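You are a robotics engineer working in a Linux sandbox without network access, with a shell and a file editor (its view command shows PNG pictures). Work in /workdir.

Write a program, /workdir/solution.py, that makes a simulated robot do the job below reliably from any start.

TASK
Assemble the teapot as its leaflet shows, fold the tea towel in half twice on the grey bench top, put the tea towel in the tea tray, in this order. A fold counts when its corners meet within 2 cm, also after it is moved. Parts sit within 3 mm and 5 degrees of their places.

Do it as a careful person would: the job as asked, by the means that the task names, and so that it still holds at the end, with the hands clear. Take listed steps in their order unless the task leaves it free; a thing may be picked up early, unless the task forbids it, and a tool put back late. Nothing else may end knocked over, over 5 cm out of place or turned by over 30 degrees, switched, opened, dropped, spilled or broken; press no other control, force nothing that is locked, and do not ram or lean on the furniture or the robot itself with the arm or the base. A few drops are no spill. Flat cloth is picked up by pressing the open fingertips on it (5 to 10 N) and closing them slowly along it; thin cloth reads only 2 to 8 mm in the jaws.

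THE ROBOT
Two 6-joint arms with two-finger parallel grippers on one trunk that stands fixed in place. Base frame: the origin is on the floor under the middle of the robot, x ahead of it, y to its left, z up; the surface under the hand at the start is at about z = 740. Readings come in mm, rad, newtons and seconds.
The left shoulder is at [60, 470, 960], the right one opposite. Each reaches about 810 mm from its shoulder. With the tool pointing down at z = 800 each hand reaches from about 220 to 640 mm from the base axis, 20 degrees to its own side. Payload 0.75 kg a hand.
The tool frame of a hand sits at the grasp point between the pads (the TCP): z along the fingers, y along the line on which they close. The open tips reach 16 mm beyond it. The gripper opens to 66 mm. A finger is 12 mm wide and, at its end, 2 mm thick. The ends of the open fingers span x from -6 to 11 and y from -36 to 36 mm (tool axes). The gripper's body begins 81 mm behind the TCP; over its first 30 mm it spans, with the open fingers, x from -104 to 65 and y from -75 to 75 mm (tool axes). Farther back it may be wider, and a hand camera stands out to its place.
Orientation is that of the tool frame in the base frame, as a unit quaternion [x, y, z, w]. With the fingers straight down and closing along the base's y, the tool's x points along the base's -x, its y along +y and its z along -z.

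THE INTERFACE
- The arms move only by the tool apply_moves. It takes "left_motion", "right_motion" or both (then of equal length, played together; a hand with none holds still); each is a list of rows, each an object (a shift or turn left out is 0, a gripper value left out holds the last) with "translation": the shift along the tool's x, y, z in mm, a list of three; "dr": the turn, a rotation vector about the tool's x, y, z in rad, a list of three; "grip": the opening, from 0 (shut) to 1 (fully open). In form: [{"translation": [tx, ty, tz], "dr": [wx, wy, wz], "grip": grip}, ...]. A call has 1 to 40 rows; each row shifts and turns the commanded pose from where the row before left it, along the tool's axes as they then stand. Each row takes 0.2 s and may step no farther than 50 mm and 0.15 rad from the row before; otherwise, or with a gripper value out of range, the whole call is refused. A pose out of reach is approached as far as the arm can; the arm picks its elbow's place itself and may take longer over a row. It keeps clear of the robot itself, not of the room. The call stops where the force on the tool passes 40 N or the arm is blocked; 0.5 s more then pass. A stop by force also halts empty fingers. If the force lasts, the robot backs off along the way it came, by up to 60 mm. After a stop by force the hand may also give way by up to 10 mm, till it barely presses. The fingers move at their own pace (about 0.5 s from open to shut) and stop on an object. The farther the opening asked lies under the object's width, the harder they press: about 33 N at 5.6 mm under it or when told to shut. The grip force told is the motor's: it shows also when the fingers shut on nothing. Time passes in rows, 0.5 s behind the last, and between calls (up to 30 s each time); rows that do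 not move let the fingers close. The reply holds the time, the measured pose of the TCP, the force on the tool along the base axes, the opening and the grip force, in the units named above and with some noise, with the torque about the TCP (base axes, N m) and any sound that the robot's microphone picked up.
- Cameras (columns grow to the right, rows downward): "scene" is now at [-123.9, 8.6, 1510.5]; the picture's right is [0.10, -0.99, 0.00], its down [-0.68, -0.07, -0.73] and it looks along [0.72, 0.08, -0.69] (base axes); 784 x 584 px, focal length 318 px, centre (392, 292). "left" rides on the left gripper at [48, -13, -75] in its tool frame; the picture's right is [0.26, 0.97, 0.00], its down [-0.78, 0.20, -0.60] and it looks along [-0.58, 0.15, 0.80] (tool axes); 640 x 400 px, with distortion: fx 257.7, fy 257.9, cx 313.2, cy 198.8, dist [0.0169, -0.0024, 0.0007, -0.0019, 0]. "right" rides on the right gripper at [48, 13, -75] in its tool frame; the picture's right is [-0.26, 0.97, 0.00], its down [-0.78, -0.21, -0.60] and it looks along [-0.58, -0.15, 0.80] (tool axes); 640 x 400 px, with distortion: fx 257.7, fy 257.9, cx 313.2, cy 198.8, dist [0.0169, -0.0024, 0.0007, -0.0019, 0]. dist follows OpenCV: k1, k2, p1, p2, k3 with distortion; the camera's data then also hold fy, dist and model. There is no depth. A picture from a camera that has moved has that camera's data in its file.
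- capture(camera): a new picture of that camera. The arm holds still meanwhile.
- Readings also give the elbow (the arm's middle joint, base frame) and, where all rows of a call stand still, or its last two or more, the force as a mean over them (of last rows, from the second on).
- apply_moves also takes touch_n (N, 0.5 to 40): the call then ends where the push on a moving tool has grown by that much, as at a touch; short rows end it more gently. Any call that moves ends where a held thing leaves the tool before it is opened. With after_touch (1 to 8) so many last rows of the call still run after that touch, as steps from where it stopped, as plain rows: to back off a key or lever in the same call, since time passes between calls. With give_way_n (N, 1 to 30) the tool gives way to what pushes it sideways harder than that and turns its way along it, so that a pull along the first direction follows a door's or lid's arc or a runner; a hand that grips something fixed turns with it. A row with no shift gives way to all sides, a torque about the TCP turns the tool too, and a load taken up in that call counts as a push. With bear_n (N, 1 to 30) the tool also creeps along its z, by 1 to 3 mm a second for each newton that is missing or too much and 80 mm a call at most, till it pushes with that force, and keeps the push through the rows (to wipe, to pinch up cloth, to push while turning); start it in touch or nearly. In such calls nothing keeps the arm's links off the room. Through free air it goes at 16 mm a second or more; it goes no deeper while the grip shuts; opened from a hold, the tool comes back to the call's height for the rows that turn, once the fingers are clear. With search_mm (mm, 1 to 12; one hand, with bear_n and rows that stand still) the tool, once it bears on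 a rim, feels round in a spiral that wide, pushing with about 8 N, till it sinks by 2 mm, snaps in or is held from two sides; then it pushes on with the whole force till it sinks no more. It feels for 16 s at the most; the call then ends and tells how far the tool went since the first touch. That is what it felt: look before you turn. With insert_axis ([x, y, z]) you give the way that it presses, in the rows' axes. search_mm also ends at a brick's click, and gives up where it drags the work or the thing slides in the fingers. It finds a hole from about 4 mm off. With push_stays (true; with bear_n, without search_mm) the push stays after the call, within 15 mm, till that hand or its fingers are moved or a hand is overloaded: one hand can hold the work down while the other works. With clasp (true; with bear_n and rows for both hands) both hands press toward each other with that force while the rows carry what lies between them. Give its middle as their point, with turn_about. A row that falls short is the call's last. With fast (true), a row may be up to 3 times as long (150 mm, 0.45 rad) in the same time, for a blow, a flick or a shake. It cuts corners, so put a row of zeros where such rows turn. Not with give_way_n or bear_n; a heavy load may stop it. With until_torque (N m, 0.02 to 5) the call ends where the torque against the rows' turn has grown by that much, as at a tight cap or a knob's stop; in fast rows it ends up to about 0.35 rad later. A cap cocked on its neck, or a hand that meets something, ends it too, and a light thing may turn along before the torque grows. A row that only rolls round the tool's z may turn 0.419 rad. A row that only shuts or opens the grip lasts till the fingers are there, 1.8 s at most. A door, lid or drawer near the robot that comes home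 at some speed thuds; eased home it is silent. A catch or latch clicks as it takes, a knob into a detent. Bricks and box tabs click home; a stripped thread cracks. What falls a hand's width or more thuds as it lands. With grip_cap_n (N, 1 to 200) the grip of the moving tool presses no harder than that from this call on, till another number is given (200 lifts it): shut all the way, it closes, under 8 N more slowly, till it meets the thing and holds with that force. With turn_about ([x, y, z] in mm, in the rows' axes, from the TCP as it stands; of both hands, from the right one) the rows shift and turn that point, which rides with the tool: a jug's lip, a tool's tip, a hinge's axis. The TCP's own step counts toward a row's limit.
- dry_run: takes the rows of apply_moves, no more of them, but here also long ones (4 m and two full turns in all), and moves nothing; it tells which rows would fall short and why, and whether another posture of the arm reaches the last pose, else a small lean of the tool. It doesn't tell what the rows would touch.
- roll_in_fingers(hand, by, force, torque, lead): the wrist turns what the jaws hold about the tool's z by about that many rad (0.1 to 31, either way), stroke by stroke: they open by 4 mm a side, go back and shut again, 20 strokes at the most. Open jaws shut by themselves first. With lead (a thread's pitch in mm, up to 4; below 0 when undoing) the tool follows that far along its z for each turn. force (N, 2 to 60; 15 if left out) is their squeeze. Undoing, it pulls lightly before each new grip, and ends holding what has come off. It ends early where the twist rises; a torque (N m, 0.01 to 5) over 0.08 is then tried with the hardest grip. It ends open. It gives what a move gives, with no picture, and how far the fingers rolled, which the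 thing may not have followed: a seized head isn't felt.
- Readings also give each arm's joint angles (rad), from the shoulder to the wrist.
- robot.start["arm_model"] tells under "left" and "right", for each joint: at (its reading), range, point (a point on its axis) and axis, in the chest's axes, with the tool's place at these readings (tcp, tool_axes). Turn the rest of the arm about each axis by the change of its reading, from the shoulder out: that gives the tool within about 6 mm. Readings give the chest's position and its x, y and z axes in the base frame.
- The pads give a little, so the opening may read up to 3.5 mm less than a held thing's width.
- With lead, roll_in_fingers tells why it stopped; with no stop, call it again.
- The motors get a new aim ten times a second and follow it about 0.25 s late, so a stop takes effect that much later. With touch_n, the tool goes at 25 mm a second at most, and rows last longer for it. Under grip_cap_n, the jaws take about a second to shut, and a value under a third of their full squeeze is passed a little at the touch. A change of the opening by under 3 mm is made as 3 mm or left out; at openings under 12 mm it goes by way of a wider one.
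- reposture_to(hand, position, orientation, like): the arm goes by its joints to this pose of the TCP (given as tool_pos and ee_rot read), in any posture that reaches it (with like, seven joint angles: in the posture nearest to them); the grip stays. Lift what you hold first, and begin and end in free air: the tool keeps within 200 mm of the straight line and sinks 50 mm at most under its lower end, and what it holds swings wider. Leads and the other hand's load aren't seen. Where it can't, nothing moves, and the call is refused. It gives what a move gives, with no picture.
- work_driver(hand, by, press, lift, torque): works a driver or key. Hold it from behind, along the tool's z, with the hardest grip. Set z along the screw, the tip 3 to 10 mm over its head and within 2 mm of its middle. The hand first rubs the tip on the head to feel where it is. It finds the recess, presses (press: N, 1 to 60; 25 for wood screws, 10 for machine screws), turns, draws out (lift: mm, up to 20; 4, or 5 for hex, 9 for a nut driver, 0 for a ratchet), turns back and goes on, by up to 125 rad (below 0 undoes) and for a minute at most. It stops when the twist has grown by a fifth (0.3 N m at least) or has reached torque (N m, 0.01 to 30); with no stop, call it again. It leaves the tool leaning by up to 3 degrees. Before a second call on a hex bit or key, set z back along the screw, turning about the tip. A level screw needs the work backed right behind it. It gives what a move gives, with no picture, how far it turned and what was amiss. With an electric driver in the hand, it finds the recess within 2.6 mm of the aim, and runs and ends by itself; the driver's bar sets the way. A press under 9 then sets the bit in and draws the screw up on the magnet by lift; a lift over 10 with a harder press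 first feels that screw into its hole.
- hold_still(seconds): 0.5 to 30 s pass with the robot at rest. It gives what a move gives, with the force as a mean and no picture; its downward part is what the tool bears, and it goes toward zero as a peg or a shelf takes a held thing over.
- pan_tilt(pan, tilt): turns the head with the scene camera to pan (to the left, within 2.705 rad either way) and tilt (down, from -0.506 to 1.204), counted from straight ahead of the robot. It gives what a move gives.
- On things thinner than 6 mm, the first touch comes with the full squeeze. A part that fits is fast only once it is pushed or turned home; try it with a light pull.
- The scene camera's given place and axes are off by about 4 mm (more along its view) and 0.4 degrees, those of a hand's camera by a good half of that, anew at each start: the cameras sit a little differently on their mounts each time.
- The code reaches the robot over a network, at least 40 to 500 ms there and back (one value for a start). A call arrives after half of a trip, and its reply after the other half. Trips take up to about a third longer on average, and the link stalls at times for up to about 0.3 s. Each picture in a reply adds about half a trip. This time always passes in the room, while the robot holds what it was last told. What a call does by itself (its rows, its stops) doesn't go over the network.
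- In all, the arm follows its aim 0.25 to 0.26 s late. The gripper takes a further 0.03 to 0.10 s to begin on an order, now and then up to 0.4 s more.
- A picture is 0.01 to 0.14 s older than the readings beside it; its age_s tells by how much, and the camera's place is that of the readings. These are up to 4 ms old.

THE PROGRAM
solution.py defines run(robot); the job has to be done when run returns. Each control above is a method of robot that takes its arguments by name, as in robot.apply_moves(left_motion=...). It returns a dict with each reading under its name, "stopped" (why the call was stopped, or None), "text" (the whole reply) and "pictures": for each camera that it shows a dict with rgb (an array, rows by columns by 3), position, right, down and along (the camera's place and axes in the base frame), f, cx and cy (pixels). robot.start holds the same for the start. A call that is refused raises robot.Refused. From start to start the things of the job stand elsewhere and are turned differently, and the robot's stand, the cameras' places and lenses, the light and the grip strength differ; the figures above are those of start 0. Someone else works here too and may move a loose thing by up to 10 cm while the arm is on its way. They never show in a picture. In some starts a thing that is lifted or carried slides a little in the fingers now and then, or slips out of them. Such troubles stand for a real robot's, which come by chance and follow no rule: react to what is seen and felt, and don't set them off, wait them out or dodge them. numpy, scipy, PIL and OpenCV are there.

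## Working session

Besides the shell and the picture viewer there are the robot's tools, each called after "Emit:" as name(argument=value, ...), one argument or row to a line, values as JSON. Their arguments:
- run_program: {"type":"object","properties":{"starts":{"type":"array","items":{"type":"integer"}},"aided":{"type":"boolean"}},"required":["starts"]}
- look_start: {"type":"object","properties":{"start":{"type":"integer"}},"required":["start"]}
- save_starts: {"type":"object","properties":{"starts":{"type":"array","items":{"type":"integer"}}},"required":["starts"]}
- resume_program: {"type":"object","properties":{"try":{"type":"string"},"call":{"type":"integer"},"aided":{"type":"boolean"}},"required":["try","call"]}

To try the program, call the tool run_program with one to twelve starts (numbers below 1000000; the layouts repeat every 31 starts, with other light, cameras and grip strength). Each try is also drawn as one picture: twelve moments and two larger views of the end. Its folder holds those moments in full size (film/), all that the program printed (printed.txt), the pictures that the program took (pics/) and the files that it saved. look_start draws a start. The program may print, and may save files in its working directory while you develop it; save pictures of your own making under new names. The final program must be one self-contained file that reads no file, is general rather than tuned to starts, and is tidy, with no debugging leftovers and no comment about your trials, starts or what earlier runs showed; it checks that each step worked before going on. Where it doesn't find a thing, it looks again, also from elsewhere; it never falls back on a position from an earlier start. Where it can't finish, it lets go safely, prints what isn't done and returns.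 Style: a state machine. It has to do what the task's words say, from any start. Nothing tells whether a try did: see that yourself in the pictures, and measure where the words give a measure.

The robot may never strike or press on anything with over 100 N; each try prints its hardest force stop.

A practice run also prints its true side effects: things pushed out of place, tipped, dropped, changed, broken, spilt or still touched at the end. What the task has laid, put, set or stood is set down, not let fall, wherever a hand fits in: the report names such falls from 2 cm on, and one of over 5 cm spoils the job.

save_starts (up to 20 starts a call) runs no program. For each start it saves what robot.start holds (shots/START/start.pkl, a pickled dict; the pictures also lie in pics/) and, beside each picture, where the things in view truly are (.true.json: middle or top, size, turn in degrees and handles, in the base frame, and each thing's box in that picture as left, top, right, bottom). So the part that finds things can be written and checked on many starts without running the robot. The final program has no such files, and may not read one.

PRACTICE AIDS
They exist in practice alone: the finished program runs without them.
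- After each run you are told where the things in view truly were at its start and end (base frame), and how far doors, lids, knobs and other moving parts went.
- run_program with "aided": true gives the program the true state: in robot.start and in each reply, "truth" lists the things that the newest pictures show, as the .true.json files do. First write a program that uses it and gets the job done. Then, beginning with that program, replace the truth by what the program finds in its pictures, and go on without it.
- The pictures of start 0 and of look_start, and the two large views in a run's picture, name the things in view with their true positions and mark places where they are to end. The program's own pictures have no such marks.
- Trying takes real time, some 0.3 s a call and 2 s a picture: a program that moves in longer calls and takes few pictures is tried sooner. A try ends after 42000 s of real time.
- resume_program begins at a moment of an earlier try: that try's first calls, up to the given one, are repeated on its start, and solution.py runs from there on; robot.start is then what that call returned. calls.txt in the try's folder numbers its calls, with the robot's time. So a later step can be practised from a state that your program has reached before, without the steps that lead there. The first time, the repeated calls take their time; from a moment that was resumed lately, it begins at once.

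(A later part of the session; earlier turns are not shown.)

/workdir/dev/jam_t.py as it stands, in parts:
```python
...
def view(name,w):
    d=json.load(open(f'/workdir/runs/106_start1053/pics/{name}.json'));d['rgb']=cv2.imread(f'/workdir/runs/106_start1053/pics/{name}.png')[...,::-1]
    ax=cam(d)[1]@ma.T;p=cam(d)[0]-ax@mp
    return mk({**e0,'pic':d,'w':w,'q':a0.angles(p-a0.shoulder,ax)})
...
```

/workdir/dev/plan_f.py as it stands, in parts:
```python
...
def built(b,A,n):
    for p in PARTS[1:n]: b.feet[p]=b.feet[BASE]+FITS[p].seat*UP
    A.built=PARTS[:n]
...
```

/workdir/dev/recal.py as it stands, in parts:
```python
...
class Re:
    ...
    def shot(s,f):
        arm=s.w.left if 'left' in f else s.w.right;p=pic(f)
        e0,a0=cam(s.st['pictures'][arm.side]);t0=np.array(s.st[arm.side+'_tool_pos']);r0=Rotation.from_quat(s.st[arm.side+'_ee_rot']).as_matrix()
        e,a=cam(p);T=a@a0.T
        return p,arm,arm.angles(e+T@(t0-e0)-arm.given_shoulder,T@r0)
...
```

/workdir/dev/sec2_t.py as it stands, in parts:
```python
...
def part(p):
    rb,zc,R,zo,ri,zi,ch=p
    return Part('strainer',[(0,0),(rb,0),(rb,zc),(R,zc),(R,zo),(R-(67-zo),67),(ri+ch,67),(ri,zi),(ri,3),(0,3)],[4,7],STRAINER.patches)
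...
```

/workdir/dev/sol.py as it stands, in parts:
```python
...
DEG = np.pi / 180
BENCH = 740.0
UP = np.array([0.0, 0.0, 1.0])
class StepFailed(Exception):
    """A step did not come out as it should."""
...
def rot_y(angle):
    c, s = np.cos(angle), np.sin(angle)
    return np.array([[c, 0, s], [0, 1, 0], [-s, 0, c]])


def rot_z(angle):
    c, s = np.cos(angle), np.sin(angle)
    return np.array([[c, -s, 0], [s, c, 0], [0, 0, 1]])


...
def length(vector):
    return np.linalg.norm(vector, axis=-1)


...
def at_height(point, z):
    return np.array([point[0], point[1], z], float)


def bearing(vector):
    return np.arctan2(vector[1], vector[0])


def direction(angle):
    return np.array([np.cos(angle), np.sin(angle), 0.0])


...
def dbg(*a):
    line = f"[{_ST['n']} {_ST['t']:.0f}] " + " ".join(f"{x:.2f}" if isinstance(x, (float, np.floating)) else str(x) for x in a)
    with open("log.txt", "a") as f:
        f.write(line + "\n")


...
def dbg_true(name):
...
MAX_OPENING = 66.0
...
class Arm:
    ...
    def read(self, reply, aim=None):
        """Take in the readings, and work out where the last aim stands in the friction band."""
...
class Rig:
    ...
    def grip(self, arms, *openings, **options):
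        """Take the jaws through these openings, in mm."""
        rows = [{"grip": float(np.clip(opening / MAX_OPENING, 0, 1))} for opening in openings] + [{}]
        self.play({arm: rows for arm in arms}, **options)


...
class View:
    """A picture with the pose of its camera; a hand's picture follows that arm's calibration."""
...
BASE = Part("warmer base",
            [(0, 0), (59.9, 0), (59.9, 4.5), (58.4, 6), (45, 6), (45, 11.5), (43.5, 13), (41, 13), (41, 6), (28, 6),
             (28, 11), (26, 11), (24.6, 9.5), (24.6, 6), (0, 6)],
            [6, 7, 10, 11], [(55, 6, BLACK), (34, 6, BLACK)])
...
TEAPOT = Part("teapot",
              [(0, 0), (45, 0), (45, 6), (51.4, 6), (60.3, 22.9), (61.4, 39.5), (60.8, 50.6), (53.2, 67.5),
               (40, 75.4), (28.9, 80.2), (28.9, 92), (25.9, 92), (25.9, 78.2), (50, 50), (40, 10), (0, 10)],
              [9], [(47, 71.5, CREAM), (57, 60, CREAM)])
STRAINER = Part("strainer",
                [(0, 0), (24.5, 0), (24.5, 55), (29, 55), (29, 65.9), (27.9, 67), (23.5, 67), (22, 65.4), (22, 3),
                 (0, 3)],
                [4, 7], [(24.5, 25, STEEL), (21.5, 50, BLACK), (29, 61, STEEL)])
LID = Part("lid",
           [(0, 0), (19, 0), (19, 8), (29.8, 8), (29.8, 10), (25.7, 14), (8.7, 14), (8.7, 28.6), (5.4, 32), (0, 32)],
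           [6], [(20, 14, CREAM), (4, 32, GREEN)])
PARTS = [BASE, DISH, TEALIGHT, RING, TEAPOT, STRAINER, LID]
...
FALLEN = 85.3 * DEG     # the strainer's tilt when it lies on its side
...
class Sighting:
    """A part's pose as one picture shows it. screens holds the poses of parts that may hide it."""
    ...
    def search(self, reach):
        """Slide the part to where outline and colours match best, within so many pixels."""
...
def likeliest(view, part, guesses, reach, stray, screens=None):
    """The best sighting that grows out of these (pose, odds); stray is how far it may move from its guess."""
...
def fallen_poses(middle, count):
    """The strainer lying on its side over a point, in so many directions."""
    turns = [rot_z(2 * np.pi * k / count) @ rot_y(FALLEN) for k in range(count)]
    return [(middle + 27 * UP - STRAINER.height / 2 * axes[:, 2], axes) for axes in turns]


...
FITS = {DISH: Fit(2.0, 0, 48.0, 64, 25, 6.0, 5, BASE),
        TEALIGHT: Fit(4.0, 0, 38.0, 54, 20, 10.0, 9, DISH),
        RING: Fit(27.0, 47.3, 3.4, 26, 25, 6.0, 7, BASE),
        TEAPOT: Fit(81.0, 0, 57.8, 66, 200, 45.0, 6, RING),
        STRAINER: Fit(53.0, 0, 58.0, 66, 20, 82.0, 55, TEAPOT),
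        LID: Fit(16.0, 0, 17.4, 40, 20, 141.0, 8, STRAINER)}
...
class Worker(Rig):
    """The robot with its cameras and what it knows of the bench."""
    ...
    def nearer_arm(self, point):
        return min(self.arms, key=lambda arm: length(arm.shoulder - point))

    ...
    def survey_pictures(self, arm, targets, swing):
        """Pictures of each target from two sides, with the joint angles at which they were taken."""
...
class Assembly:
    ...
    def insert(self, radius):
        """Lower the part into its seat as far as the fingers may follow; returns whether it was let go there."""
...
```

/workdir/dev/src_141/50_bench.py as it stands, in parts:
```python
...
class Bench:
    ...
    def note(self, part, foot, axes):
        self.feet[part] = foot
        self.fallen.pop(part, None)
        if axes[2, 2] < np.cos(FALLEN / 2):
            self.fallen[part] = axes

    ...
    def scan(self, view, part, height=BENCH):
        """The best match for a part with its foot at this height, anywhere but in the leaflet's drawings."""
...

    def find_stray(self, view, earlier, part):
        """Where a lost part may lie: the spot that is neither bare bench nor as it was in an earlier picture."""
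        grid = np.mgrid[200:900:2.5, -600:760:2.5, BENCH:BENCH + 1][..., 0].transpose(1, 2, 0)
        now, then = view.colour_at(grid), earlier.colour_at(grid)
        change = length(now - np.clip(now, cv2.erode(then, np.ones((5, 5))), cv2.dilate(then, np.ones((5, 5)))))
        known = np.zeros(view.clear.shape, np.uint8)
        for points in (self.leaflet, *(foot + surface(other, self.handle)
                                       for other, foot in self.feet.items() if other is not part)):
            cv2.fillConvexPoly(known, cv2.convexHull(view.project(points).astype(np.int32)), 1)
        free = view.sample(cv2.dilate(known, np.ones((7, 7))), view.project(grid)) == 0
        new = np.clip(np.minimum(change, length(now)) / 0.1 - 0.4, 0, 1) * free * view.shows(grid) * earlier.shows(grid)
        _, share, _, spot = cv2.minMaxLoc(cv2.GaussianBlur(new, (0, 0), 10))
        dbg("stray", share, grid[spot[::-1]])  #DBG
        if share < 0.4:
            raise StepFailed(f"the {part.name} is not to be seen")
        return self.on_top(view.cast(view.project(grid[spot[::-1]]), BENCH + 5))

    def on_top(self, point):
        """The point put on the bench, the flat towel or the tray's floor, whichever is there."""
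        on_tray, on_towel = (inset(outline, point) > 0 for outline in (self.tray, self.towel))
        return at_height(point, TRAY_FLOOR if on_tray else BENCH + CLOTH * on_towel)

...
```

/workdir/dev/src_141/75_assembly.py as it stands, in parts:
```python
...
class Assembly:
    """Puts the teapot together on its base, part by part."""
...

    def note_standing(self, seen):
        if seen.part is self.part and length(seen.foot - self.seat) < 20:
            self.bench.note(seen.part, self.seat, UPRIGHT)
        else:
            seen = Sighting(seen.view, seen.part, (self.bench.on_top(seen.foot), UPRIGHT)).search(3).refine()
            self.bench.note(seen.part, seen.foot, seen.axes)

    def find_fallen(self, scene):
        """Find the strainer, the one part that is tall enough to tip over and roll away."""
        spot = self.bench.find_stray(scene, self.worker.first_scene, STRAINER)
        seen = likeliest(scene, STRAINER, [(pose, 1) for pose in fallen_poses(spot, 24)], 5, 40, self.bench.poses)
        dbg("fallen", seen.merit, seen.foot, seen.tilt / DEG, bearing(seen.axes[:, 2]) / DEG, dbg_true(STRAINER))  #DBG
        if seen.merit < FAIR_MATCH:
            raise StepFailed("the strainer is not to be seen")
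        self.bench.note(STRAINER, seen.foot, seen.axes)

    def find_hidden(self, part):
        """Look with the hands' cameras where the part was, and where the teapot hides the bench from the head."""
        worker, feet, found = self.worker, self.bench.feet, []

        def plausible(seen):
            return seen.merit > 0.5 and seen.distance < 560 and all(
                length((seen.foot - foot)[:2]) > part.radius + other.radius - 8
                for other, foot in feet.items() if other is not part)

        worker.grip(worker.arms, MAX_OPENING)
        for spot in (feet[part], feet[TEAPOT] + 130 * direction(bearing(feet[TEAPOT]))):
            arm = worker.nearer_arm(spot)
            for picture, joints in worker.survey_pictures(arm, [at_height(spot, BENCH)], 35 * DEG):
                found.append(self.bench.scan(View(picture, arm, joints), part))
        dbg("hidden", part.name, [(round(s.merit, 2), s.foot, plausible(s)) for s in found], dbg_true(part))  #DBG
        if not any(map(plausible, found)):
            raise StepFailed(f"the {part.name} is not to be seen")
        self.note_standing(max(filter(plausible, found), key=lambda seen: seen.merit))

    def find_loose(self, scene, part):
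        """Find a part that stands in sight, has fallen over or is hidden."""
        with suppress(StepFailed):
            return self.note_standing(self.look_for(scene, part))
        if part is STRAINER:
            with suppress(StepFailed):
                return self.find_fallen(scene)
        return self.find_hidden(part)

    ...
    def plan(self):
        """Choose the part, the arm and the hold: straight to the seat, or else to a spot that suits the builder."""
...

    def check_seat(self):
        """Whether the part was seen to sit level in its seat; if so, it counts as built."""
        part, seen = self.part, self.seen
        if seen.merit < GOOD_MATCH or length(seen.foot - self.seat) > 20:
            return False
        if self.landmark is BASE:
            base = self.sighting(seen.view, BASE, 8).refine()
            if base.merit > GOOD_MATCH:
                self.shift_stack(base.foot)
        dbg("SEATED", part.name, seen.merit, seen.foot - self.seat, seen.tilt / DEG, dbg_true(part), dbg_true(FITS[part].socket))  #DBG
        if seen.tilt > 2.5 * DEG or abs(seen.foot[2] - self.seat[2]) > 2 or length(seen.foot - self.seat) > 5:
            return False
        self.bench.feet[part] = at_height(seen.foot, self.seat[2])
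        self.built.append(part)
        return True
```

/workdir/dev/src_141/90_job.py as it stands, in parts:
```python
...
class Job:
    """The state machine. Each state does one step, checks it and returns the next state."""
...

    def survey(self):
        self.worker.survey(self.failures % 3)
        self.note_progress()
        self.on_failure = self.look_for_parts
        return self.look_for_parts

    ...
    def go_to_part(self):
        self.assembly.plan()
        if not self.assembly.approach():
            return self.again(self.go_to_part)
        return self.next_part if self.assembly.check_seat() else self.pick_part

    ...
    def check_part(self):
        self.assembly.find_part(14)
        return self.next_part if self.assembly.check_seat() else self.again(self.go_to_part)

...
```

```bash
cd /workdir && python - <<'E'
def sub(f,*P):
    s=open(f).read()
    for a,b in P:
        assert s.count(a)==1,(f,a,s.count(a));s=s.replace(a,b)
    open(f,'w').write(s)
sub('src/50_bench.py',('''    def find_stray(self''','''    def scan_fallen(self, view, spot):
        """The best match for the strainer lying on its side anywhere about this spot."""
        cells = spot + np.mgrid[-80:81:80, -80:81:80, 0:1].reshape(3, -1).T
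        found = [Sighting(view, STRAINER, pose, self.poses).search(int(50 * view.focal[0] / length(cell - view.eye)))
                 for cell in cells for pose in fallen_poses(cell, 18)]
        spot = self.on_top(max(found, key=lambda seen: seen.merit).middle)
        return likeliest(view, STRAINER, [(pose, 1) for pose in fallen_poses(spot, 60)], 8, 40, self.poses)

    def find_stray(self'''))
sub('src/75_assembly.py',
('''length((seen.foot - foot)[:2]) > part.radius''','''length((seen.middle - foot)[:2]) > part.radius'''),
('''            arm = worker.nearer_arm(spot)
            for picture, joints in worker.survey_pictures(arm, [at_height(spot, BENCH)], 35 * DEG):
                found.append(self.bench.scan(View(picture, arm, joints), part))
''','''            arm, spot = worker.nearer_arm(spot), at_height(spot, BENCH)
            views = [View(picture, arm, joints) for picture, joints in worker.survey_pictures(arm, [spot], 35 * DEG)]
            found += [self.bench.scan(view, part) for view in views]
            found += [self.bench.scan_fallen(view, spot) for view in views if part is STRAINER]
'''),
('''        self.note_standing(max(filter''','''        self.note_found(max(filter'''),
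('''return self.note_standing(self.look_for''','''return self.note_found(self.look_for'''),
('''    def note_standing(self, seen):
        if seen.part is self.part and length(seen.foot - self.seat) < 20:
''','''    def note_found(self, seen):
        if seen.tilt > FALLEN / 2:
            self.bench.note(seen.part, seen.foot, seen.axes)
        elif seen.part is self.part and length(seen.foot - self.seat) < 20:
'''),
('''        self.bench.note(STRAINER, seen.foot, seen.axes)
''','''        self.note_found(seen)
'''),
('''    def check_seat(self):
        """Whether the part was seen to sit level in its seat; if so, it counts as built."""
''','''    def check_seat(self, strict):
        """Whether the part was seen to sit level in its seat; if so, it counts as built.

        strict: the lid, under which the play of all the seats adds up, also has to be over the middle of the base.
        """
'''),
('''length(seen.foot - self.seat) > 5:
            return False
''','''length(seen.foot - self.seat) > 5:
            return False
        if strict and part is LID and length((seen.foot - self.bench.feet[BASE])[:2]) > 2:
            return False
'''))
sub('src/90_job.py',
('''if self.assembly.check_seat() else self.pick_part''','''if self.seated() else self.pick_part'''),
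('''if self.assembly.check_seat() else self.again''','''if self.seated() else self.again'''),
('''    def survey(self):''','''    def seated(self):
        return self.assembly.check_seat(strict=self.failures < 3)

    def survey(self):'''))
E
python build.py lib; cat > dev/hid2_t.py <<'E'
from recal import *
import time
from multiprocessing import Pool
run,start,handle,*nums=sys.argv[1:]
r=Re(run,start);w=r.w;b=w.bench;A=Assembly(w);A.built=PARTS[:5];A.part=STRAINER;b.handle=float(handle)*DEG
for p in PARTS[1:5]: b.feet[p]=b.feet[BASE]+FITS[p].seat*UP
spots=[b.feet[STRAINER],at_height(b.feet[TEAPOT]+130*direction(bearing(b.feet[TEAPOT])),BENCH)]
def one(k):
    p,arm,q=r.shot(f'/workdir/runs/{run}/pics/{nums[k]}_left.png');v=View(p,arm,q);t=time.time()
    u=b.scan(v,STRAINER);t1=time.time();s=b.scan_fallen(v,spots[k//2%2])
    return f'{nums[k]} up {u.merit:.2f} {u.foot[:2]} | fallen {s.merit:.2f} {s.middle} {bearing(s.axes[:,2])/DEG:.0f} d{s.distance:.0f} {t1-t:.0f}s {time.time()-t1:.0f}s',s.merit,s.foot,s.axes
R=Pool(4).map(one,range(len(nums)))
print('\n'.join(x[0] for x in R))
if max(x[1] for x in R)>0.5:
    pickle.dump(dict(arms=[dict(vars(a)) for a in w.arms],scene=w.scene_error,feet={p.name:f for p,f in b.feet.items()},rest={k:v for k,v in vars(b).items() if k not in("feet","fallen")},state='look_for_parts',built=5,to_do=list(Job.STEPS)),open(f'/workdir/dev/st{start}.pkl','wb'))
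    b.note(STRAINER,*max(R,key=lambda x:x[1])[2:]);t=time.time();A.plan();print(A.arm.side,A.goal,[a[:,2].round(2).tolist() for a in A.axes],time.time()-t)
E
cd dev; python hid2_t.py 141_start1113 1113 180 359 361 364 366 2>&1 | tail -7; python hid2_t.py 129_start1096 1096 0 286 288 291 294 2>&1 | tail -6
```

```text
                                                                 ~~~~~~^^
  File "/workdir/dev/sol.py", line 1441, in plan
    return self.plan_righting()
           ~~~~~~~~~~~~~~~~~~^^
  File "/workdir/dev/sol.py", line 1477, in plan_righting
    raise StepFailed("no hand can stand the strainer up")
sol.StepFailed: no hand can stand the strainer up
286 up 0.25 [358.2 781.2] | fallen 0.69 [567.3 628.8 767. ] -60 d403 5s 23s
288 up 0.58 [553.6 596.6] | fallen 0.50 [624.7 583.9 767. ] 174 d432 4s 27s
291 up 0.51 [552.1 597.2] | fallen 0.49 [522.5 500.3 767. ] 150 d249 4s 26s
294 up 0.67 [552.  596.8] | fallen 0.55 [532.9 513.4 767. ] 132 d401 3s 23s
left [380.  55. 741.] [[0.0, 0.0, -1.0], [-0.69, -0.53, -0.5]] 0.2303025722503662
```

```bash
cd /workdir && sed -i 's/Sighting(view, STRAINER, pose, self.poses).search(int(50/Sighting(view, STRAINER, pose).search(int(50/; s/fallen_poses(spot, 60)\], 8, 40, self.poses)/fallen_poses(spot, 60)], 8, 40)/' src/50_bench.py && python build.py lib && cd dev && python hid2_t.py 141_start1113 1113 180 359 361 364 366 2>/dev/null; python hid2_t.py 129_start1096 1096 0 286 288 291 294 2>&1 | tail -6; cat > right_t.py <<'E'
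import sys,pickle;sys.path.insert(0,'/workdir/dev')
import sol
from sol import *
sol.dbg=lambda *a,**k:None
def load(start):
    s=pickle.load(open(f'/workdir/dev/st{start}.pkl','rb'));w=Worker(type('R',(),{'start':pickle.load(open(f'/workdir/shots/{start}/start.pkl','rb'))})())
    for a,d in zip(w.arms,s['arms']): vars(a).update(d)
    w.bench.feet={p:s['feet'][p.name] for p in PARTS};vars(w.bench).update(s['rest']);A=Assembly(w);A.built=PARTS[:5];A.part=STRAINER
    return w,A
E
```

```text
359 up 0.26 [322.8 801. ] | fallen 0.36 [542.6 462.4 767. ] -84 d267 5s 22s
361 up 0.25 [780.5 694.1] | fallen 0.54 [539.9 471.7 767. ] -84 d424 4s 15s
364 up 0.28 [452.8 397.5] | fallen 0.25 [551.2 465.2 767. ] -84 d284 4s 22s
366 up 0.27 [398.6 273.4] | fallen 0.56 [543.2 461.8 767. ] -78 d394 5s 15s
left [320.   12.4 741. ] [[-0.25, -0.4, -0.88], [-0.17, 0.3, -0.94]] 0.25191259384155273
286 up 0.25 [358.2 781.2] | fallen 0.37 [499.6 570.7 767. ] -18 d332 4s 14s
288 up 0.58 [553.6 596.6] | fallen 0.53 [624.4 587.3 767. ] -180 d431 4s 18s
291 up 0.51 [552.1 597.2] | fallen 0.41 [679.3 563.5 767. ] 114 d303 4s 18s
294 up 0.67 [552.  596.8] | fallen 0.41 [739.4 615.3 767. ] -96 d488 3s 13s
left [380.  55. 741.] [[0.0, -0.34, -0.94], [-0.69, -0.53, -0.5]] 0.3010737895965576
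```

```bash
cd /workdir && python - <<'E'
f='src/75_assembly.py';s=open(f).read()
a=s.index("        def plausible(seen):");b=s.index("        worker.grip(worker.arms, MAX_OPENING)\n        for spot in (feet[part]")
s=s[:a]+'''        def support(seen):
            """The summed merit of the sightings that agree with this one; none where the part cannot be."""
            if seen.distance > 560 or any(length((seen.middle - foot)[:2]) < part.radius + other.radius - 8
                                          for other, foot in feet.items() if other is not part):
                return 0.0
            return sum(other.merit for other in found
                       if max(length(other.foot - seen.foot), length(other.middle - seen.middle)) < 15)

'''+s[b:]
a=s.index('        dbg("hidden"');b=s.index("    def find_loose")
s=s[:a]+'''        dbg("hidden", part.name, [(round(s.merit, 2), s.foot, round(support(s), 2)) for s in found], dbg_true(part))  #DBG
        best = max(found, key=lambda seen: (support(seen), seen.merit))
        if support(best) < 0.55:
            raise StepFailed(f"the {part.name} is not to be seen")
        self.note_found(best)

'''+s[b:]
open(f,'w').write(s)
E
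python build.py lib; cd dev; cat >> right_t.py <<'E'
if __name__=='__main__':
    from multiprocessing import Pool
    w,A=load(1113);b=w.bench
    def ok(x):
        m,ang=x;axes=rot_z(ang*DEG)@rot_y(FALLEN);b.note(STRAINER,at_height(m,BENCH+27)-33.5*axes[:,2],axes)
        try: A.plan();return 1
        except StepFailed: return 0
    print('true',[ok(((542+dx,464+dy),a)) for dx,dy,a in((0,0,-84),(0,0,-78),(0,0,-90),(-3,7,-84),(0,-4,-84))])
    for r in (100,120,145,175):
        X=[(b.feet[BASE]+r*direction(k*DEG),a) for k in range(0,360,45) for a in range(0,360,45)]
        print(r,np.reshape(Pool(4).map(ok,X),(8,8)).sum(1))
E
timeout 550 python right_t.py
```

```text
true [1, 1, 1, 1, 1]
100 [5 4 4 6 5 4 4 4]
120 [6 8 8 8 7 8 8 8]
145 [7 8 8 8 8 8 8 8]
175 [8 8 8 8 8 8 8 8]
```

```bash
cd /workdir && python - <<'E'
f='src/75_assembly.py';s=open(f).read()
old='''        best = max(found, key=lambda seen: (support(seen), seen.merit))
        if support(best) < 0.55:
            raise StepFailed(f"the {part.name} is not to be seen")
        self.note_found(best)
'''
new='''        if not any(support(seen) > 0.5 for seen in found):
            raise StepFailed(f"the {part.name} is not to be seen")
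        self.note_found(max(found, key=lambda seen: (support(seen), seen.merit)))
'''
assert old in s;open(f,'w').write(s.replace(old,new))
E
cat > /tmp/main.py <<'E'
END = 3
_ff = Assembly.find_fallen
def ff(self, scene):
    self.worker.first_scene = self.worker.first_scene or scene
    return _ff(self, scene)
Assembly.find_fallen = ff
_cs = Assembly.check_seat; _N = [0]
def cs(self, strict):
    if self.part is LID and length(self.seen.foot - self.seat) < 20:
        _N[0] += 1
        print("lid", (self.seen.foot - self.bench.feet[BASE]).round(1), dbg_true(LID), dbg_true(STRAINER), dbg_true(TEAPOT))
        if _N[0] <= 2: return False
    return _cs(self, strict)
Assembly.check_seat = cs
E
python build.py dev /tmp/main.py dev/st1113.pkl && python solution.py
```

```text
(no output)
```

Emit:
resume_program(
  try="141_start1113",
  call=313,
  aided=true,
)

```text
start 1113: the program ran to its end; ended at 1194 s after 181 calls; force stops 0; side effects: none; picture: runs/144_start1113/film.png
truly, at the start (base frame, mm): teapot warmer base middle [443.0, 390.0, 746.0], turned -92.0 degrees; candle dish middle [600.0, -28.0, 746.0], turned -110.0 degrees; tealight middle [597.0, -396.0, 748.0], turned -1.0 degrees; warmer ring middle [582.0, 421.0, 762.0], turned -88.0 degrees; enamel teapot middle [293.0, 477.0, 786.0], turned -86.0 degrees; tea strainer middle [531.0, 545.0, 773.0], turned 100.0 degrees; teapot lid middle [699.0, -269.0, 756.0], turned 53.0 degrees; tea towel middle [399.0, 96.0, 741.0], its own corners [[251.0, -108.0, 741.0], [532.0, -111.0, 741.0], [541.0, 291.0, 741.0], [260.0, 294.0, 744.0]], 100% lying open; grey bench top top [550.0, 100.0, 740.0], turned -90.0 degrees; tray top [334.0, -227.0, 746.0], turned -81.0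 degrees; tea tray middle [334.0, -227.0, 749.0], turned -81.0 degrees
truly, at the end (base frame, mm): teapot warmer base middle [443.0, 390.0, 746.0], turned -92.0 degrees; warmer ring middle [443.0, 389.0, 768.0], turned -117.0 degrees; enamel teapot middle [444.0, 389.0, 831.0], turned -180.0 degrees; tea strainer middle [443.0, 389.0, 855.0], turned 105.0 degrees; teapot lid middle [443.0, 390.0, 897.0], turned 137.0 degrees; tea towel middle [400.0, 94.0, 741.0], its own corners [[254.0, -110.0, 741.0], [534.0, -112.0, 741.0], [541.0, 290.0, 741.0], [259.0, 290.0, 744.0]], 100% lying open; grey bench top top [550.0, 100.0, 740.0], turned -90.0 degrees; tray top [334.0, -227.0, 746.0], turned -81.0 degrees; teapot leaflet middle [777.0, 189.0, 873.0], turned -82.0 degrees
go_to_part: the strainer is not where it was
go_to_part: no hand can stand the strainer up
lid [  0.8  -2.9 141.2] TRUE [443.0, 387.0, 897.0] z [881.0, 913.0] tilt 0 yaw 139.0 TRUE [443.0, 387.0, 855.0] z [822.0, 889.0] tilt 0 yaw 103.0 TRUE [444.0, 388.0, 831.0] z [785.0, 877.0] tilt 0 yaw -180.0
lid [  0.5  -2.7 141.2] TRUE [443.0, 387.0, 897.0] z [881.0, 913.0] tilt 0 yaw 139.0 TRUE [443.0, 387.0, 855.0] z [822.0, 889.0] tilt 0 yaw 103.0 TRUE [444.0, 388.0, 831.0] z [785.0, 877.0] tilt 0 yaw -180.0
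lid [  0.3   0.5 141.2] TRUE [443.0, 390.0, 897.0] z [881.0, 913.0] tilt 0 yaw 137.0 TRUE [443.0, 389.0, 855.0] z [822.0, 889.0] tilt 0 yaw 105.0 TRUE [444.0, 389.0, 831.0] z [785.0, 877.0] tilt 0 yaw -180.0
```

```bash
cd /workdir && ls runs | tail -5 && cat runs/144_start1113/log.txt 2>/dev/null | tail -80; cat runs/144_start1113/printed.txt | tail -30
```

```text
141_start1116
141_start1117
141_start1118
141_start1119
144_start1113
[98 1037] likeliest [45, 11, 13, 10]
[98 1037] hold strainer 57.00 0.67 [443.1 390.8 897.6] 0.23 [ 0.2 -0.1 -0.3] TRUE [443.0, 390.0, 930.0] z [896.0, 964.0] tilt 0 yaw 103.0
[98 1037] mouth 0.80 [  1.1  -0.3 -37. ]
[99 1039]       settle 0 1.00 [0.3 0.7 2.7] [ 1.2 -6.2 -1.1  1.5  1.3 -1.3] [-1.   1.   1.   0.3 -1.  -0.4] [-1.  1.  1.  1. -1. -1.]
[100 1041]       settle 1 1.00 [ 0.4  0.1 -1.1] [ 1.1  3.4 -0.8 -1.4 -0.9 -0.4] [-1.   0.7  1.  -0.3 -0.7  1. ] [-1.  1.  1. -1. -1.  1.]
[101 1042]       settle 2 1.00 [-1.1 -0.  -1.2] [ 0.4  3.9 -1.3 -2.3  7.1 -0.8] [-1. -1.  1.  1. -1.  1.] [-1. -1.  1.  1.  1.  1.]
[102 1044]       settle 3 1.00 [-0.2 -0.1 -0.3] [-1.7  1.1 -0.4  2.9  1.5 -2.8] [-0.2 -1.   1.  -0.4 -1.   1. ] [-1. -1.  1.  1. -1.  1.]
[103 1046] lowered [0.2 0.2 1. ] 48 [ 0.2 -0.8  1.1]
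[104 1046] likeliest [52, 20, 13, 10, 7, 5, 7, 8, 14, 9, 8, 7, 6, 5, 3]
[104 1046] hold strainer 57.00 0.70 [443.7 390.3 871.1] 0.29 [-0.  -0.  -0.1] TRUE [444.0, 389.0, 903.0] z [870.0, 937.0] tilt 0 yaw 103.0
[105 1049]       settle 0 4 [ 0.7 -0.5 -0.7] [-0.5  1.9 -0.2 -0.8 -3.9  3.1] [ 1.   0.8  1.  -0.6  0.5 -0.5] [ 1.  1.  1. -1. -1.  1.]
[106 1052]       settle 0 4 [ 1.  -0.9  1. ] [-0.8 -3.   0.8 -2.1 -6.1  4.7] [ 1.   1.   0.9  1.   1.  -1. ] [ 1.  1.  1.  1. -1. -1.]
[110 1058] STATE check_part
[111 1058] likeliest [47, 11, 18, 15, 14, 13, 10, 21, 20, 23]
[111 1058] seen strainer 0.67 [443.7 389.6 822.1] 0.01 142.16 TRUE [443.0, 389.0, 855.0] z [822.0, 889.0] tilt 0 yaw 103.0
[111 1058] SEATED strainer 0.67 [ 1.5 -0.5  0.1] 0.01 TRUE [443.0, 389.0, 855.0] z [822.0, 889.0] tilt 0 yaw 103.0 TRUE [444.0, 389.0, 831.0] z [785.0, 877.0] tilt 0 yaw -180.0
[111 1058] STATE next_part
[111 1058] STATE go_to_part
[111 1058] plan lid right [350.  40. 741.] [(17, 25), (60, 25)]
[115 1070] likeliest [62]
[115 1070] seen lid 0.89 [ 699.5 -269.4  740.2] 0.06 172.44 TRUE [699.0, -269.0, 756.0] z [740.0, 772.0] tilt 0 yaw 53.0
[115 1070] STATE pick_part
[118 1075]       settle 0 1.50 [ 2.9 -0.2  3. ] [-2.1 -1.6 -3.   2.  -9.4 -2.9] [ 1.  1.  1. -1.  1.  1.] [ 1.  1.  1. -1. -1.  1.]
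[119 1077]       settle 1 1.50 [ 0.2  0.7 -0.9] [ 0.1  0.3  3.7  3.2 -7.8 -2.9] [ 0.9  1.   0.3 -1.   1.   1. ] [ 1.  1.  1. -1.  1.  1.]
[120 1080]       settle 0 1.20 [ 1.9 -0.1  2.7] [ 0.2 -2.3 -2.  -5.8 -4.4  1.6] [ 0.7  1.  -0.6  1.   0.7  0.2] [ 0.8  1.  -1.  -1.  -1.   1. ]
[121 1081]       settle 1 1.20 [-2.4 -0.4 -1.5] [-0.2 -1.7  5.6  2.9  6.8 -0.6] [ 0.3  1.  -0.  -0.4 -1.  -0.7] [ 0.2  1.   1.   1.   1.  -1. ]
[122 1082]       settle 2 1.20 [-0.2 -0.9 -0.9] [ 0.9  2.2 -2.4 -9.6  4.   6.5] [ 0.2  0.9 -0.6  1.  -1.  -1. ] [ 0.6  1.  -1.  -1.  -1.   0.5]
[123 1084]       settle 3 1.20 [-0.   0.1 -0.7] [-0.8  1.6 -0.9  4.  -0.4 -2. ] [-0.6 -1.   1.  -0.9 -0.9 -0. ] [-1. -1.  1.  1. -1. -1.]
[126 1088] likeliest [44, 12, 21, 8, 9, 7, 3, 5, 3, 5, 3, 2, 2, 2, 4, 3, 2, 2, 1, 2]
[126 1088] hold lid 16.70 0.70 [ 698.7 -269.7  752.1] 0.42 [-0.2 -0.1 -0.5] TRUE [698.0, -270.0, 768.0] z [752.0, 784.0] tilt 0 yaw 52.0
[126 1088] STATE hand_over
[128 1095] likeliest [57, 17, 26, 10, 10, 6, 4, 8, 3, 6, 5, 2, 6, 2, 4, 5, 2, 2, 2, 3]
[128 1095] hold lid 16.70 0.76 [347.1  39.6 760.4] 0.13 [ 0.1  0.  -0.6] TRUE [347.0, 40.0, 775.0] z [759.0, 792.0] tilt 0 yaw 96.0
[133 1106] STATE go_to_part
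[133 1106] plan lid left None [(-57, 0), (-12, 0)]
[137 1118] likeliest [37]
[137 1118] seen lid 0.91 [347.   39.7 741.3] 0.06 127.37 TRUE [346.0, 40.0, 757.0] z [741.0, 773.0] tilt 0 yaw 95.0
[137 1118] STATE pick_part
[140 1124]       settle 0 1.50 [ 2.6 -1.7  2. ] [  2.3   0.3  -8.2   0.2  -0.7 -10.6] [-1.   1.   0.5 -1.  -0.7  1. ] [-1.  1. -1. -1. -1. -1.]
[141 1126]       settle 1 1.50 [-0.2 -0.8  0.8] [-1.8 -1.7  0.1  2.  -1.6  0.5] [-0.2  0.5  1.  -1.   1.   0.8] [-1.   0.4  1.  -1.   0.6  1. ]
[142 1128]       settle 0 1.20 [ 0.5 -2.1  0.9] [-2.1 -0.1 -3.3  2.3 -4.3  4.1] [ 1.   1.   1.  -1.   0.7 -1. ] [ 1.   1.   1.  -1.  -1.  -0.1]
[143 1130]       settle 1 1.20 [-0.5 -0.5 -0.5] [-1.3  1.6 -1.3  0.2  0.1 -7.5] [ 1.   0.9  1.  -1.   1.   1. ] [ 1.  1.  1. -1.  1. -1.]
[146 1133] likeliest [32, 9, 27, 6, 19, 10, 7, 10, 4, 15, 6, 5, 7, 7, 10, 5, 3, 4, 5, 3]
[146 1133] hold lid 16.70 0.77 [346.9  41.8 753.3] 0.31 [ 0.4  0.3 -0.4] TRUE [347.0, 41.0, 768.0] z [752.0, 785.0] tilt 0 yaw 95.0
[146 1133] STATE seat_part
[148 1140] likeliest [28, 8, 12, 6, 9, 10, 5, 7, 3, 10, 5, 4, 4, 3, 5, 4, 2, 2, 3, 2]
[148 1140] hold lid 16.70 0.56 [413.7 397.9 939.6] 0.29 [-0.2  0.5  0.1] TRUE [413.0, 397.0, 955.0] z [939.0, 971.0] tilt 0 yaw 139.0
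[148 1140] stack? 0.74 0.94 [ 1.4 -0.8  0. ]
[150 1143] likeliest [38, 9, 4, 5]
[150 1143] hold lid 16.70 0.70 [441.7 390.1 906.5] 0.32 [ 0.3 -0.5 -0.2] TRUE [442.0, 389.0, 922.0] z [906.0, 938.0] tilt 0 yaw 139.0
[151 1145]       settle 0 1.00 [0.9 0.  1.8] [ 2.1 -3.8 -0.9 -3.2 -2.3  2.7] [-1.   1.   1.   1.  -0.1 -1. ] [-1.  1.  1.  1. -1. -1.]
[152 1147]       settle 1 1.00 [0.3 0.6 0.1] [-0.7  1.5 -2.4  4.9  2.6 -5.5] [-0.7  0.9  1.  -1.  -0.   1. ] [-1.  1.  1.  1.  1. -1.]
[153 1149] lowered [-0.   0.4  0.5] 0 [ 1.5 -1.1  1.3]
[157 1156] STATE check_part
[158 1156] likeliest [34, 18, 15, 11, 15, 15, 15, 16, 19, 16]
[158 1156] seen lid 0.74 [443.  387.2 881.2] 0.03 174.28 TRUE [443.0, 387.0, 897.0] z [881.0, 913.0] tilt 0 yaw 139.0
[158 1156] STATE go_to_part
[158 1156] plan lid left None [(-13, 0), (-12, 0)]
[161 1160] likeliest [43, 18, 16, 14, 13, 16, 17, 14, 21, 17]
[161 1160] seen lid 0.78 [442.8 387.4 881.2] 0.03 159.04 TRUE [443.0, 387.0, 897.0] z [881.0, 913.0] tilt 0 yaw 139.0
[161 1160] STATE pick_part
[164 1166]       settle 0 1.50 [-0.4 -0.5  0.4] [-1.2 -1.2  0.2 -0.8  1.   2.1] [ 1.  1.  1.  1. -1. -1.] [ 1.  1.  1.  1. -1. -1.]
[165 1169]       settle 0 1.20 [-0.1  0.3 -0.9] [-1.3 -0.3  3.6  4.2 -4.8 -3. ] [ 1.   1.   0.3 -1.   0.9  0.4] [ 1.  1.  1.  1. -1. -1.]
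[168 1173] likeliest [39, 11, 16, 5, 13, 9, 5, 7, 4, 9, 5, 4, 5, 4, 5, 8, 2, 4, 3, 4]
[168 1173] hold lid 16.80 0.69 [441.9 388.8 900. ] 0.51 [-0.7  0.2 -0.2] TRUE [442.0, 388.0, 915.0] z [899.0, 932.0] tilt 1 yaw 137.0
[168 1173] STATE seat_part
[170 1176] likeliest [27, 8, 12, 5, 12, 9, 4, 6, 2, 10, 5, 5, 4, 3, 5, 3, 2, 3, 3, 2]
[170 1176] hold lid 16.80 0.55 [415.5 395.7 942.3] 0.37 [-0.1  0.3  0. ] TRUE [415.0, 395.0, 958.0] z [941.0, 974.0] tilt 0 yaw 137.0
[170 1176] stack? 0.78 1.00 [ 0.8 -0.8  0. ]
[172 1179] likeliest [40, 10, 4, 5]
[172 1179] hold lid 16.80 0.71 [440.1 391.  907.6] 0.42 [ 0.2 -0.4 -0.1] TRUE [441.0, 390.0, 923.0] z [907.0, 939.0] tilt 0 yaw 137.0
[173 1181]       settle 0 1.00 [ 1.8 -0.2  1.2] [  0.1   5.7 -12.4   0.7   9.6  -2.9] [ 1.   0.5  1.  -1.  -1.   0.4] [ 1.  1.  1. -1. -1. -1.]
[174 1183]       settle 1 1.00 [-0.  -0.2 -2.3] [ 0.   4.7  1.8 -1.4 -3.8 -2.2] [ 0.8 -1.   0.7 -0.3  0.5  1. ] [ 0.8 -1.   1.  -1.  -1.   1. ]
[175 1184]       settle 2 1.00 [ 0.8 -0.   0.1] [-0.4 -1.9  2.3  1.8 -7.4 -2.1] [ 0.9 -0.8 -1.   0.1  1.   1. ] [ 0.7 -1.  -1.   1.   1.   1. ]
[176 1187] lowered [-0.4  0.2  1.2] 0 [ 1.8 -0.2  1.7]
[180 1194] STATE check_part
[181 1194] likeliest [39, 17, 16, 15, 15, 12, 21, 18, 21, 17]
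[181 1194] seen lid 0.78 [442.5 390.6 881.2] 0.04 179.97 TRUE [443.0, 390.0, 897.0] z [881.0, 913.0] tilt 0 yaw 137.0
[181 1194] SEATED lid 0.78 [-0.2  0.6  0.2] 0.04 TRUE [443.0, 390.0, 897.0] z [881.0, 913.0] tilt 0 yaw 137.0 TRUE [443.0, 389.0, 855.0] z [822.0, 889.0] tilt 0 yaw 105.0
[181 1194] STATE next_part
go_to_part: the strainer is not where it was
go_to_part: no hand can stand the strainer up
lid [  0.8  -2.9 141.2] TRUE [443.0, 387.0, 897.0] z [881.0, 913.0] tilt 0 yaw 139.0 TRUE [443.0, 387.0, 855.0] z [822.0, 889.0] tilt 0 yaw 103.0 TRUE [444.0, 388.0, 831.0] z [785.0, 877.0] tilt 0 yaw -180.0
lid [  0.5  -2.7 141.2] TRUE [443.0, 387.0, 897.0] z [881.0, 913.0] tilt 0 yaw 139.0 TRUE [443.0, 387.0, 855.0] z [822.0, 889.0] tilt 0 yaw 103.0 TRUE [444.0, 388.0, 831.0] z [785.0, 877.0] tilt 0 yaw -180.0
lid [  0.3   0.5 141.2] TRUE [443.0, 390.0, 897.0] z [881.0, 913.0] tilt 0 yaw 137.0 TRUE [443.0, 389.0, 855.0] z [822.0, 889.0] tilt 0 yaw 105.0 TRUE [444.0, 389.0, 831.0] z [785.0, 877.0] tilt 0 yaw -180.0
```

```bash
cd /workdir && cat build.py && diff -r src dev/src_141
```

```text
import sys,glob
# build.py final | dev [main file]
mode=sys.argv[1];out=[]
files=sorted(glob.glob('src/*.py'))
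for f in files:
    s=open(f).read()
    if mode=='final': s=''.join(l for l in s.splitlines(True) if '#DBG' not in l)
    out.append(s.rstrip('\n')+'\n')
    if mode!='final' and f.endswith('00_head.py'): out.append(open('dev/dbg.py').read())
if len(sys.argv)>3:
    import pickle,base64
    out.append('STATES=%r\n'%base64.b64encode(pickle.dumps([pickle.load(open(f,'rb')) for f in sys.argv[3:]])))
if len(sys.argv)>2: out.append(open(sys.argv[2]).read())
open('dev/sol.py' if mode=='lib' else 'solution.py','w').write('\n\n'.join(out))
diff -r src/50_bench.py dev/src_141/50_bench.py
132,139d131
<     def scan_fallen(self, view, spot):
<         """The best match for the strainer lying on its side anywhere about this spot."""
<         cells = spot + np.mgrid[-80:81:80, -80:81:80, 0:1].reshape(3, -1).T
<         found = [Sighting(view, STRAINER, pose).search(int(50 * view.focal[0] / length(cell - view.eye)))
<                  for cell in cells for pose in fallen_poses(cell, 18)]
<         spot = self.on_top(max(found, key=lambda seen: seen.merit).middle)
<         return likeliest(view, STRAINER, [(pose, 1) for pose in fallen_poses(spot, 60)], 8, 40)
< 
diff -r src/75_assembly.py dev/src_141/75_assembly.py
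57,60c57,58
<     def note_found(self, seen):
<         if seen.tilt > FALLEN / 2:
<             self.bench.note(seen.part, seen.foot, seen.axes)
<         elif seen.part is self.part and length(seen.foot - self.seat) < 20:
---
>     def note_standing(self, seen):
>         if seen.part is self.part and length(seen.foot - self.seat) < 20:
73c71
<         self.note_found(seen)
---
>         self.bench.note(STRAINER, seen.foot, seen.axes)
79,85c77,80
<         def support(seen):
<             """The summed merit of the sightings that agree with this one; none where the part cannot be."""
<             if seen.distance > 560 or any(length((seen.middle - foot)[:2]) < part.radius + other.radius - 8
<                                           for other, foot in feet.items() if other is not part):
<                 return 0.0
<             return sum(other.merit for other in found
<                        if max(length(other.foot - seen.foot), length(other.middle - seen.middle)) < 15)
---
>         def plausible(seen):
>             return seen.merit > 0.5 and seen.distance < 560 and all(
>                 length((seen.foot - foot)[:2]) > part.radius + other.radius - 8
>                 for other, foot in feet.items() if other is not part)
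89,94c84,88
<             arm, spot = worker.nearer_arm(spot), at_height(spot, BENCH)
<             views = [View(picture, arm, joints) for picture, joints in worker.survey_pictures(arm, [spot], 35 * DEG)]
<             found += [self.bench.scan(view, part) for view in views]
<             found += [self.bench.scan_fallen(view, spot) for view in views if part is STRAINER]
<         dbg("hidden", part.name, [(round(s.merit, 2), s.foot, round(support(s), 2)) for s in found], dbg_true(part))  #DBG
<         if not any(support(seen) > 0.5 for seen in found):
---
>             arm = worker.nearer_arm(spot)
>             for picture, joints in worker.survey_pictures(arm, [at_height(spot, BENCH)], 35 * DEG):
>                 found.append(self.bench.scan(View(picture, arm, joints), part))
>         dbg("hidden", part.name, [(round(s.merit, 2), s.foot, plausible(s)) for s in found], dbg_true(part))  #DBG
>         if not any(map(plausible, found)):
96c90
<         self.note_found(max(found, key=lambda seen: (support(seen), seen.merit)))
---
>         self.note_standing(max(filter(plausible, found), key=lambda seen: seen.merit))
101c95
<             return self.note_found(self.look_for(scene, part))
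---
>             return self.note_standing(self.look_for(scene, part))
396,400c390,391
<     def check_seat(self, strict):
<         """Whether the part was seen to sit level in its seat; if so, it counts as built.
< 
<         strict: the lid, under which the play of all the seats adds up, also has to be over the middle of the base.
<         """
---
>     def check_seat(self):
>         """Whether the part was seen to sit level in its seat; if so, it counts as built."""
410,411d400
<             return False
<         if strict and part is LID and length((seen.foot - self.bench.feet[BASE])[:2]) > 2:
diff -r src/90_job.py dev/src_141/90_job.py
51,53d50
<     def seated(self):
<         return self.assembly.check_seat(strict=self.failures < 3)
< 
75c72
<         return self.next_part if self.seated() else self.pick_part
---
>         return self.next_part if self.assembly.check_seat() else self.pick_part
94c91
<         return self.next_part if self.seated() else self.again(self.go_to_part)
---
>         return self.next_part if self.assembly.check_seat() else self.again(self.go_to_part)
```

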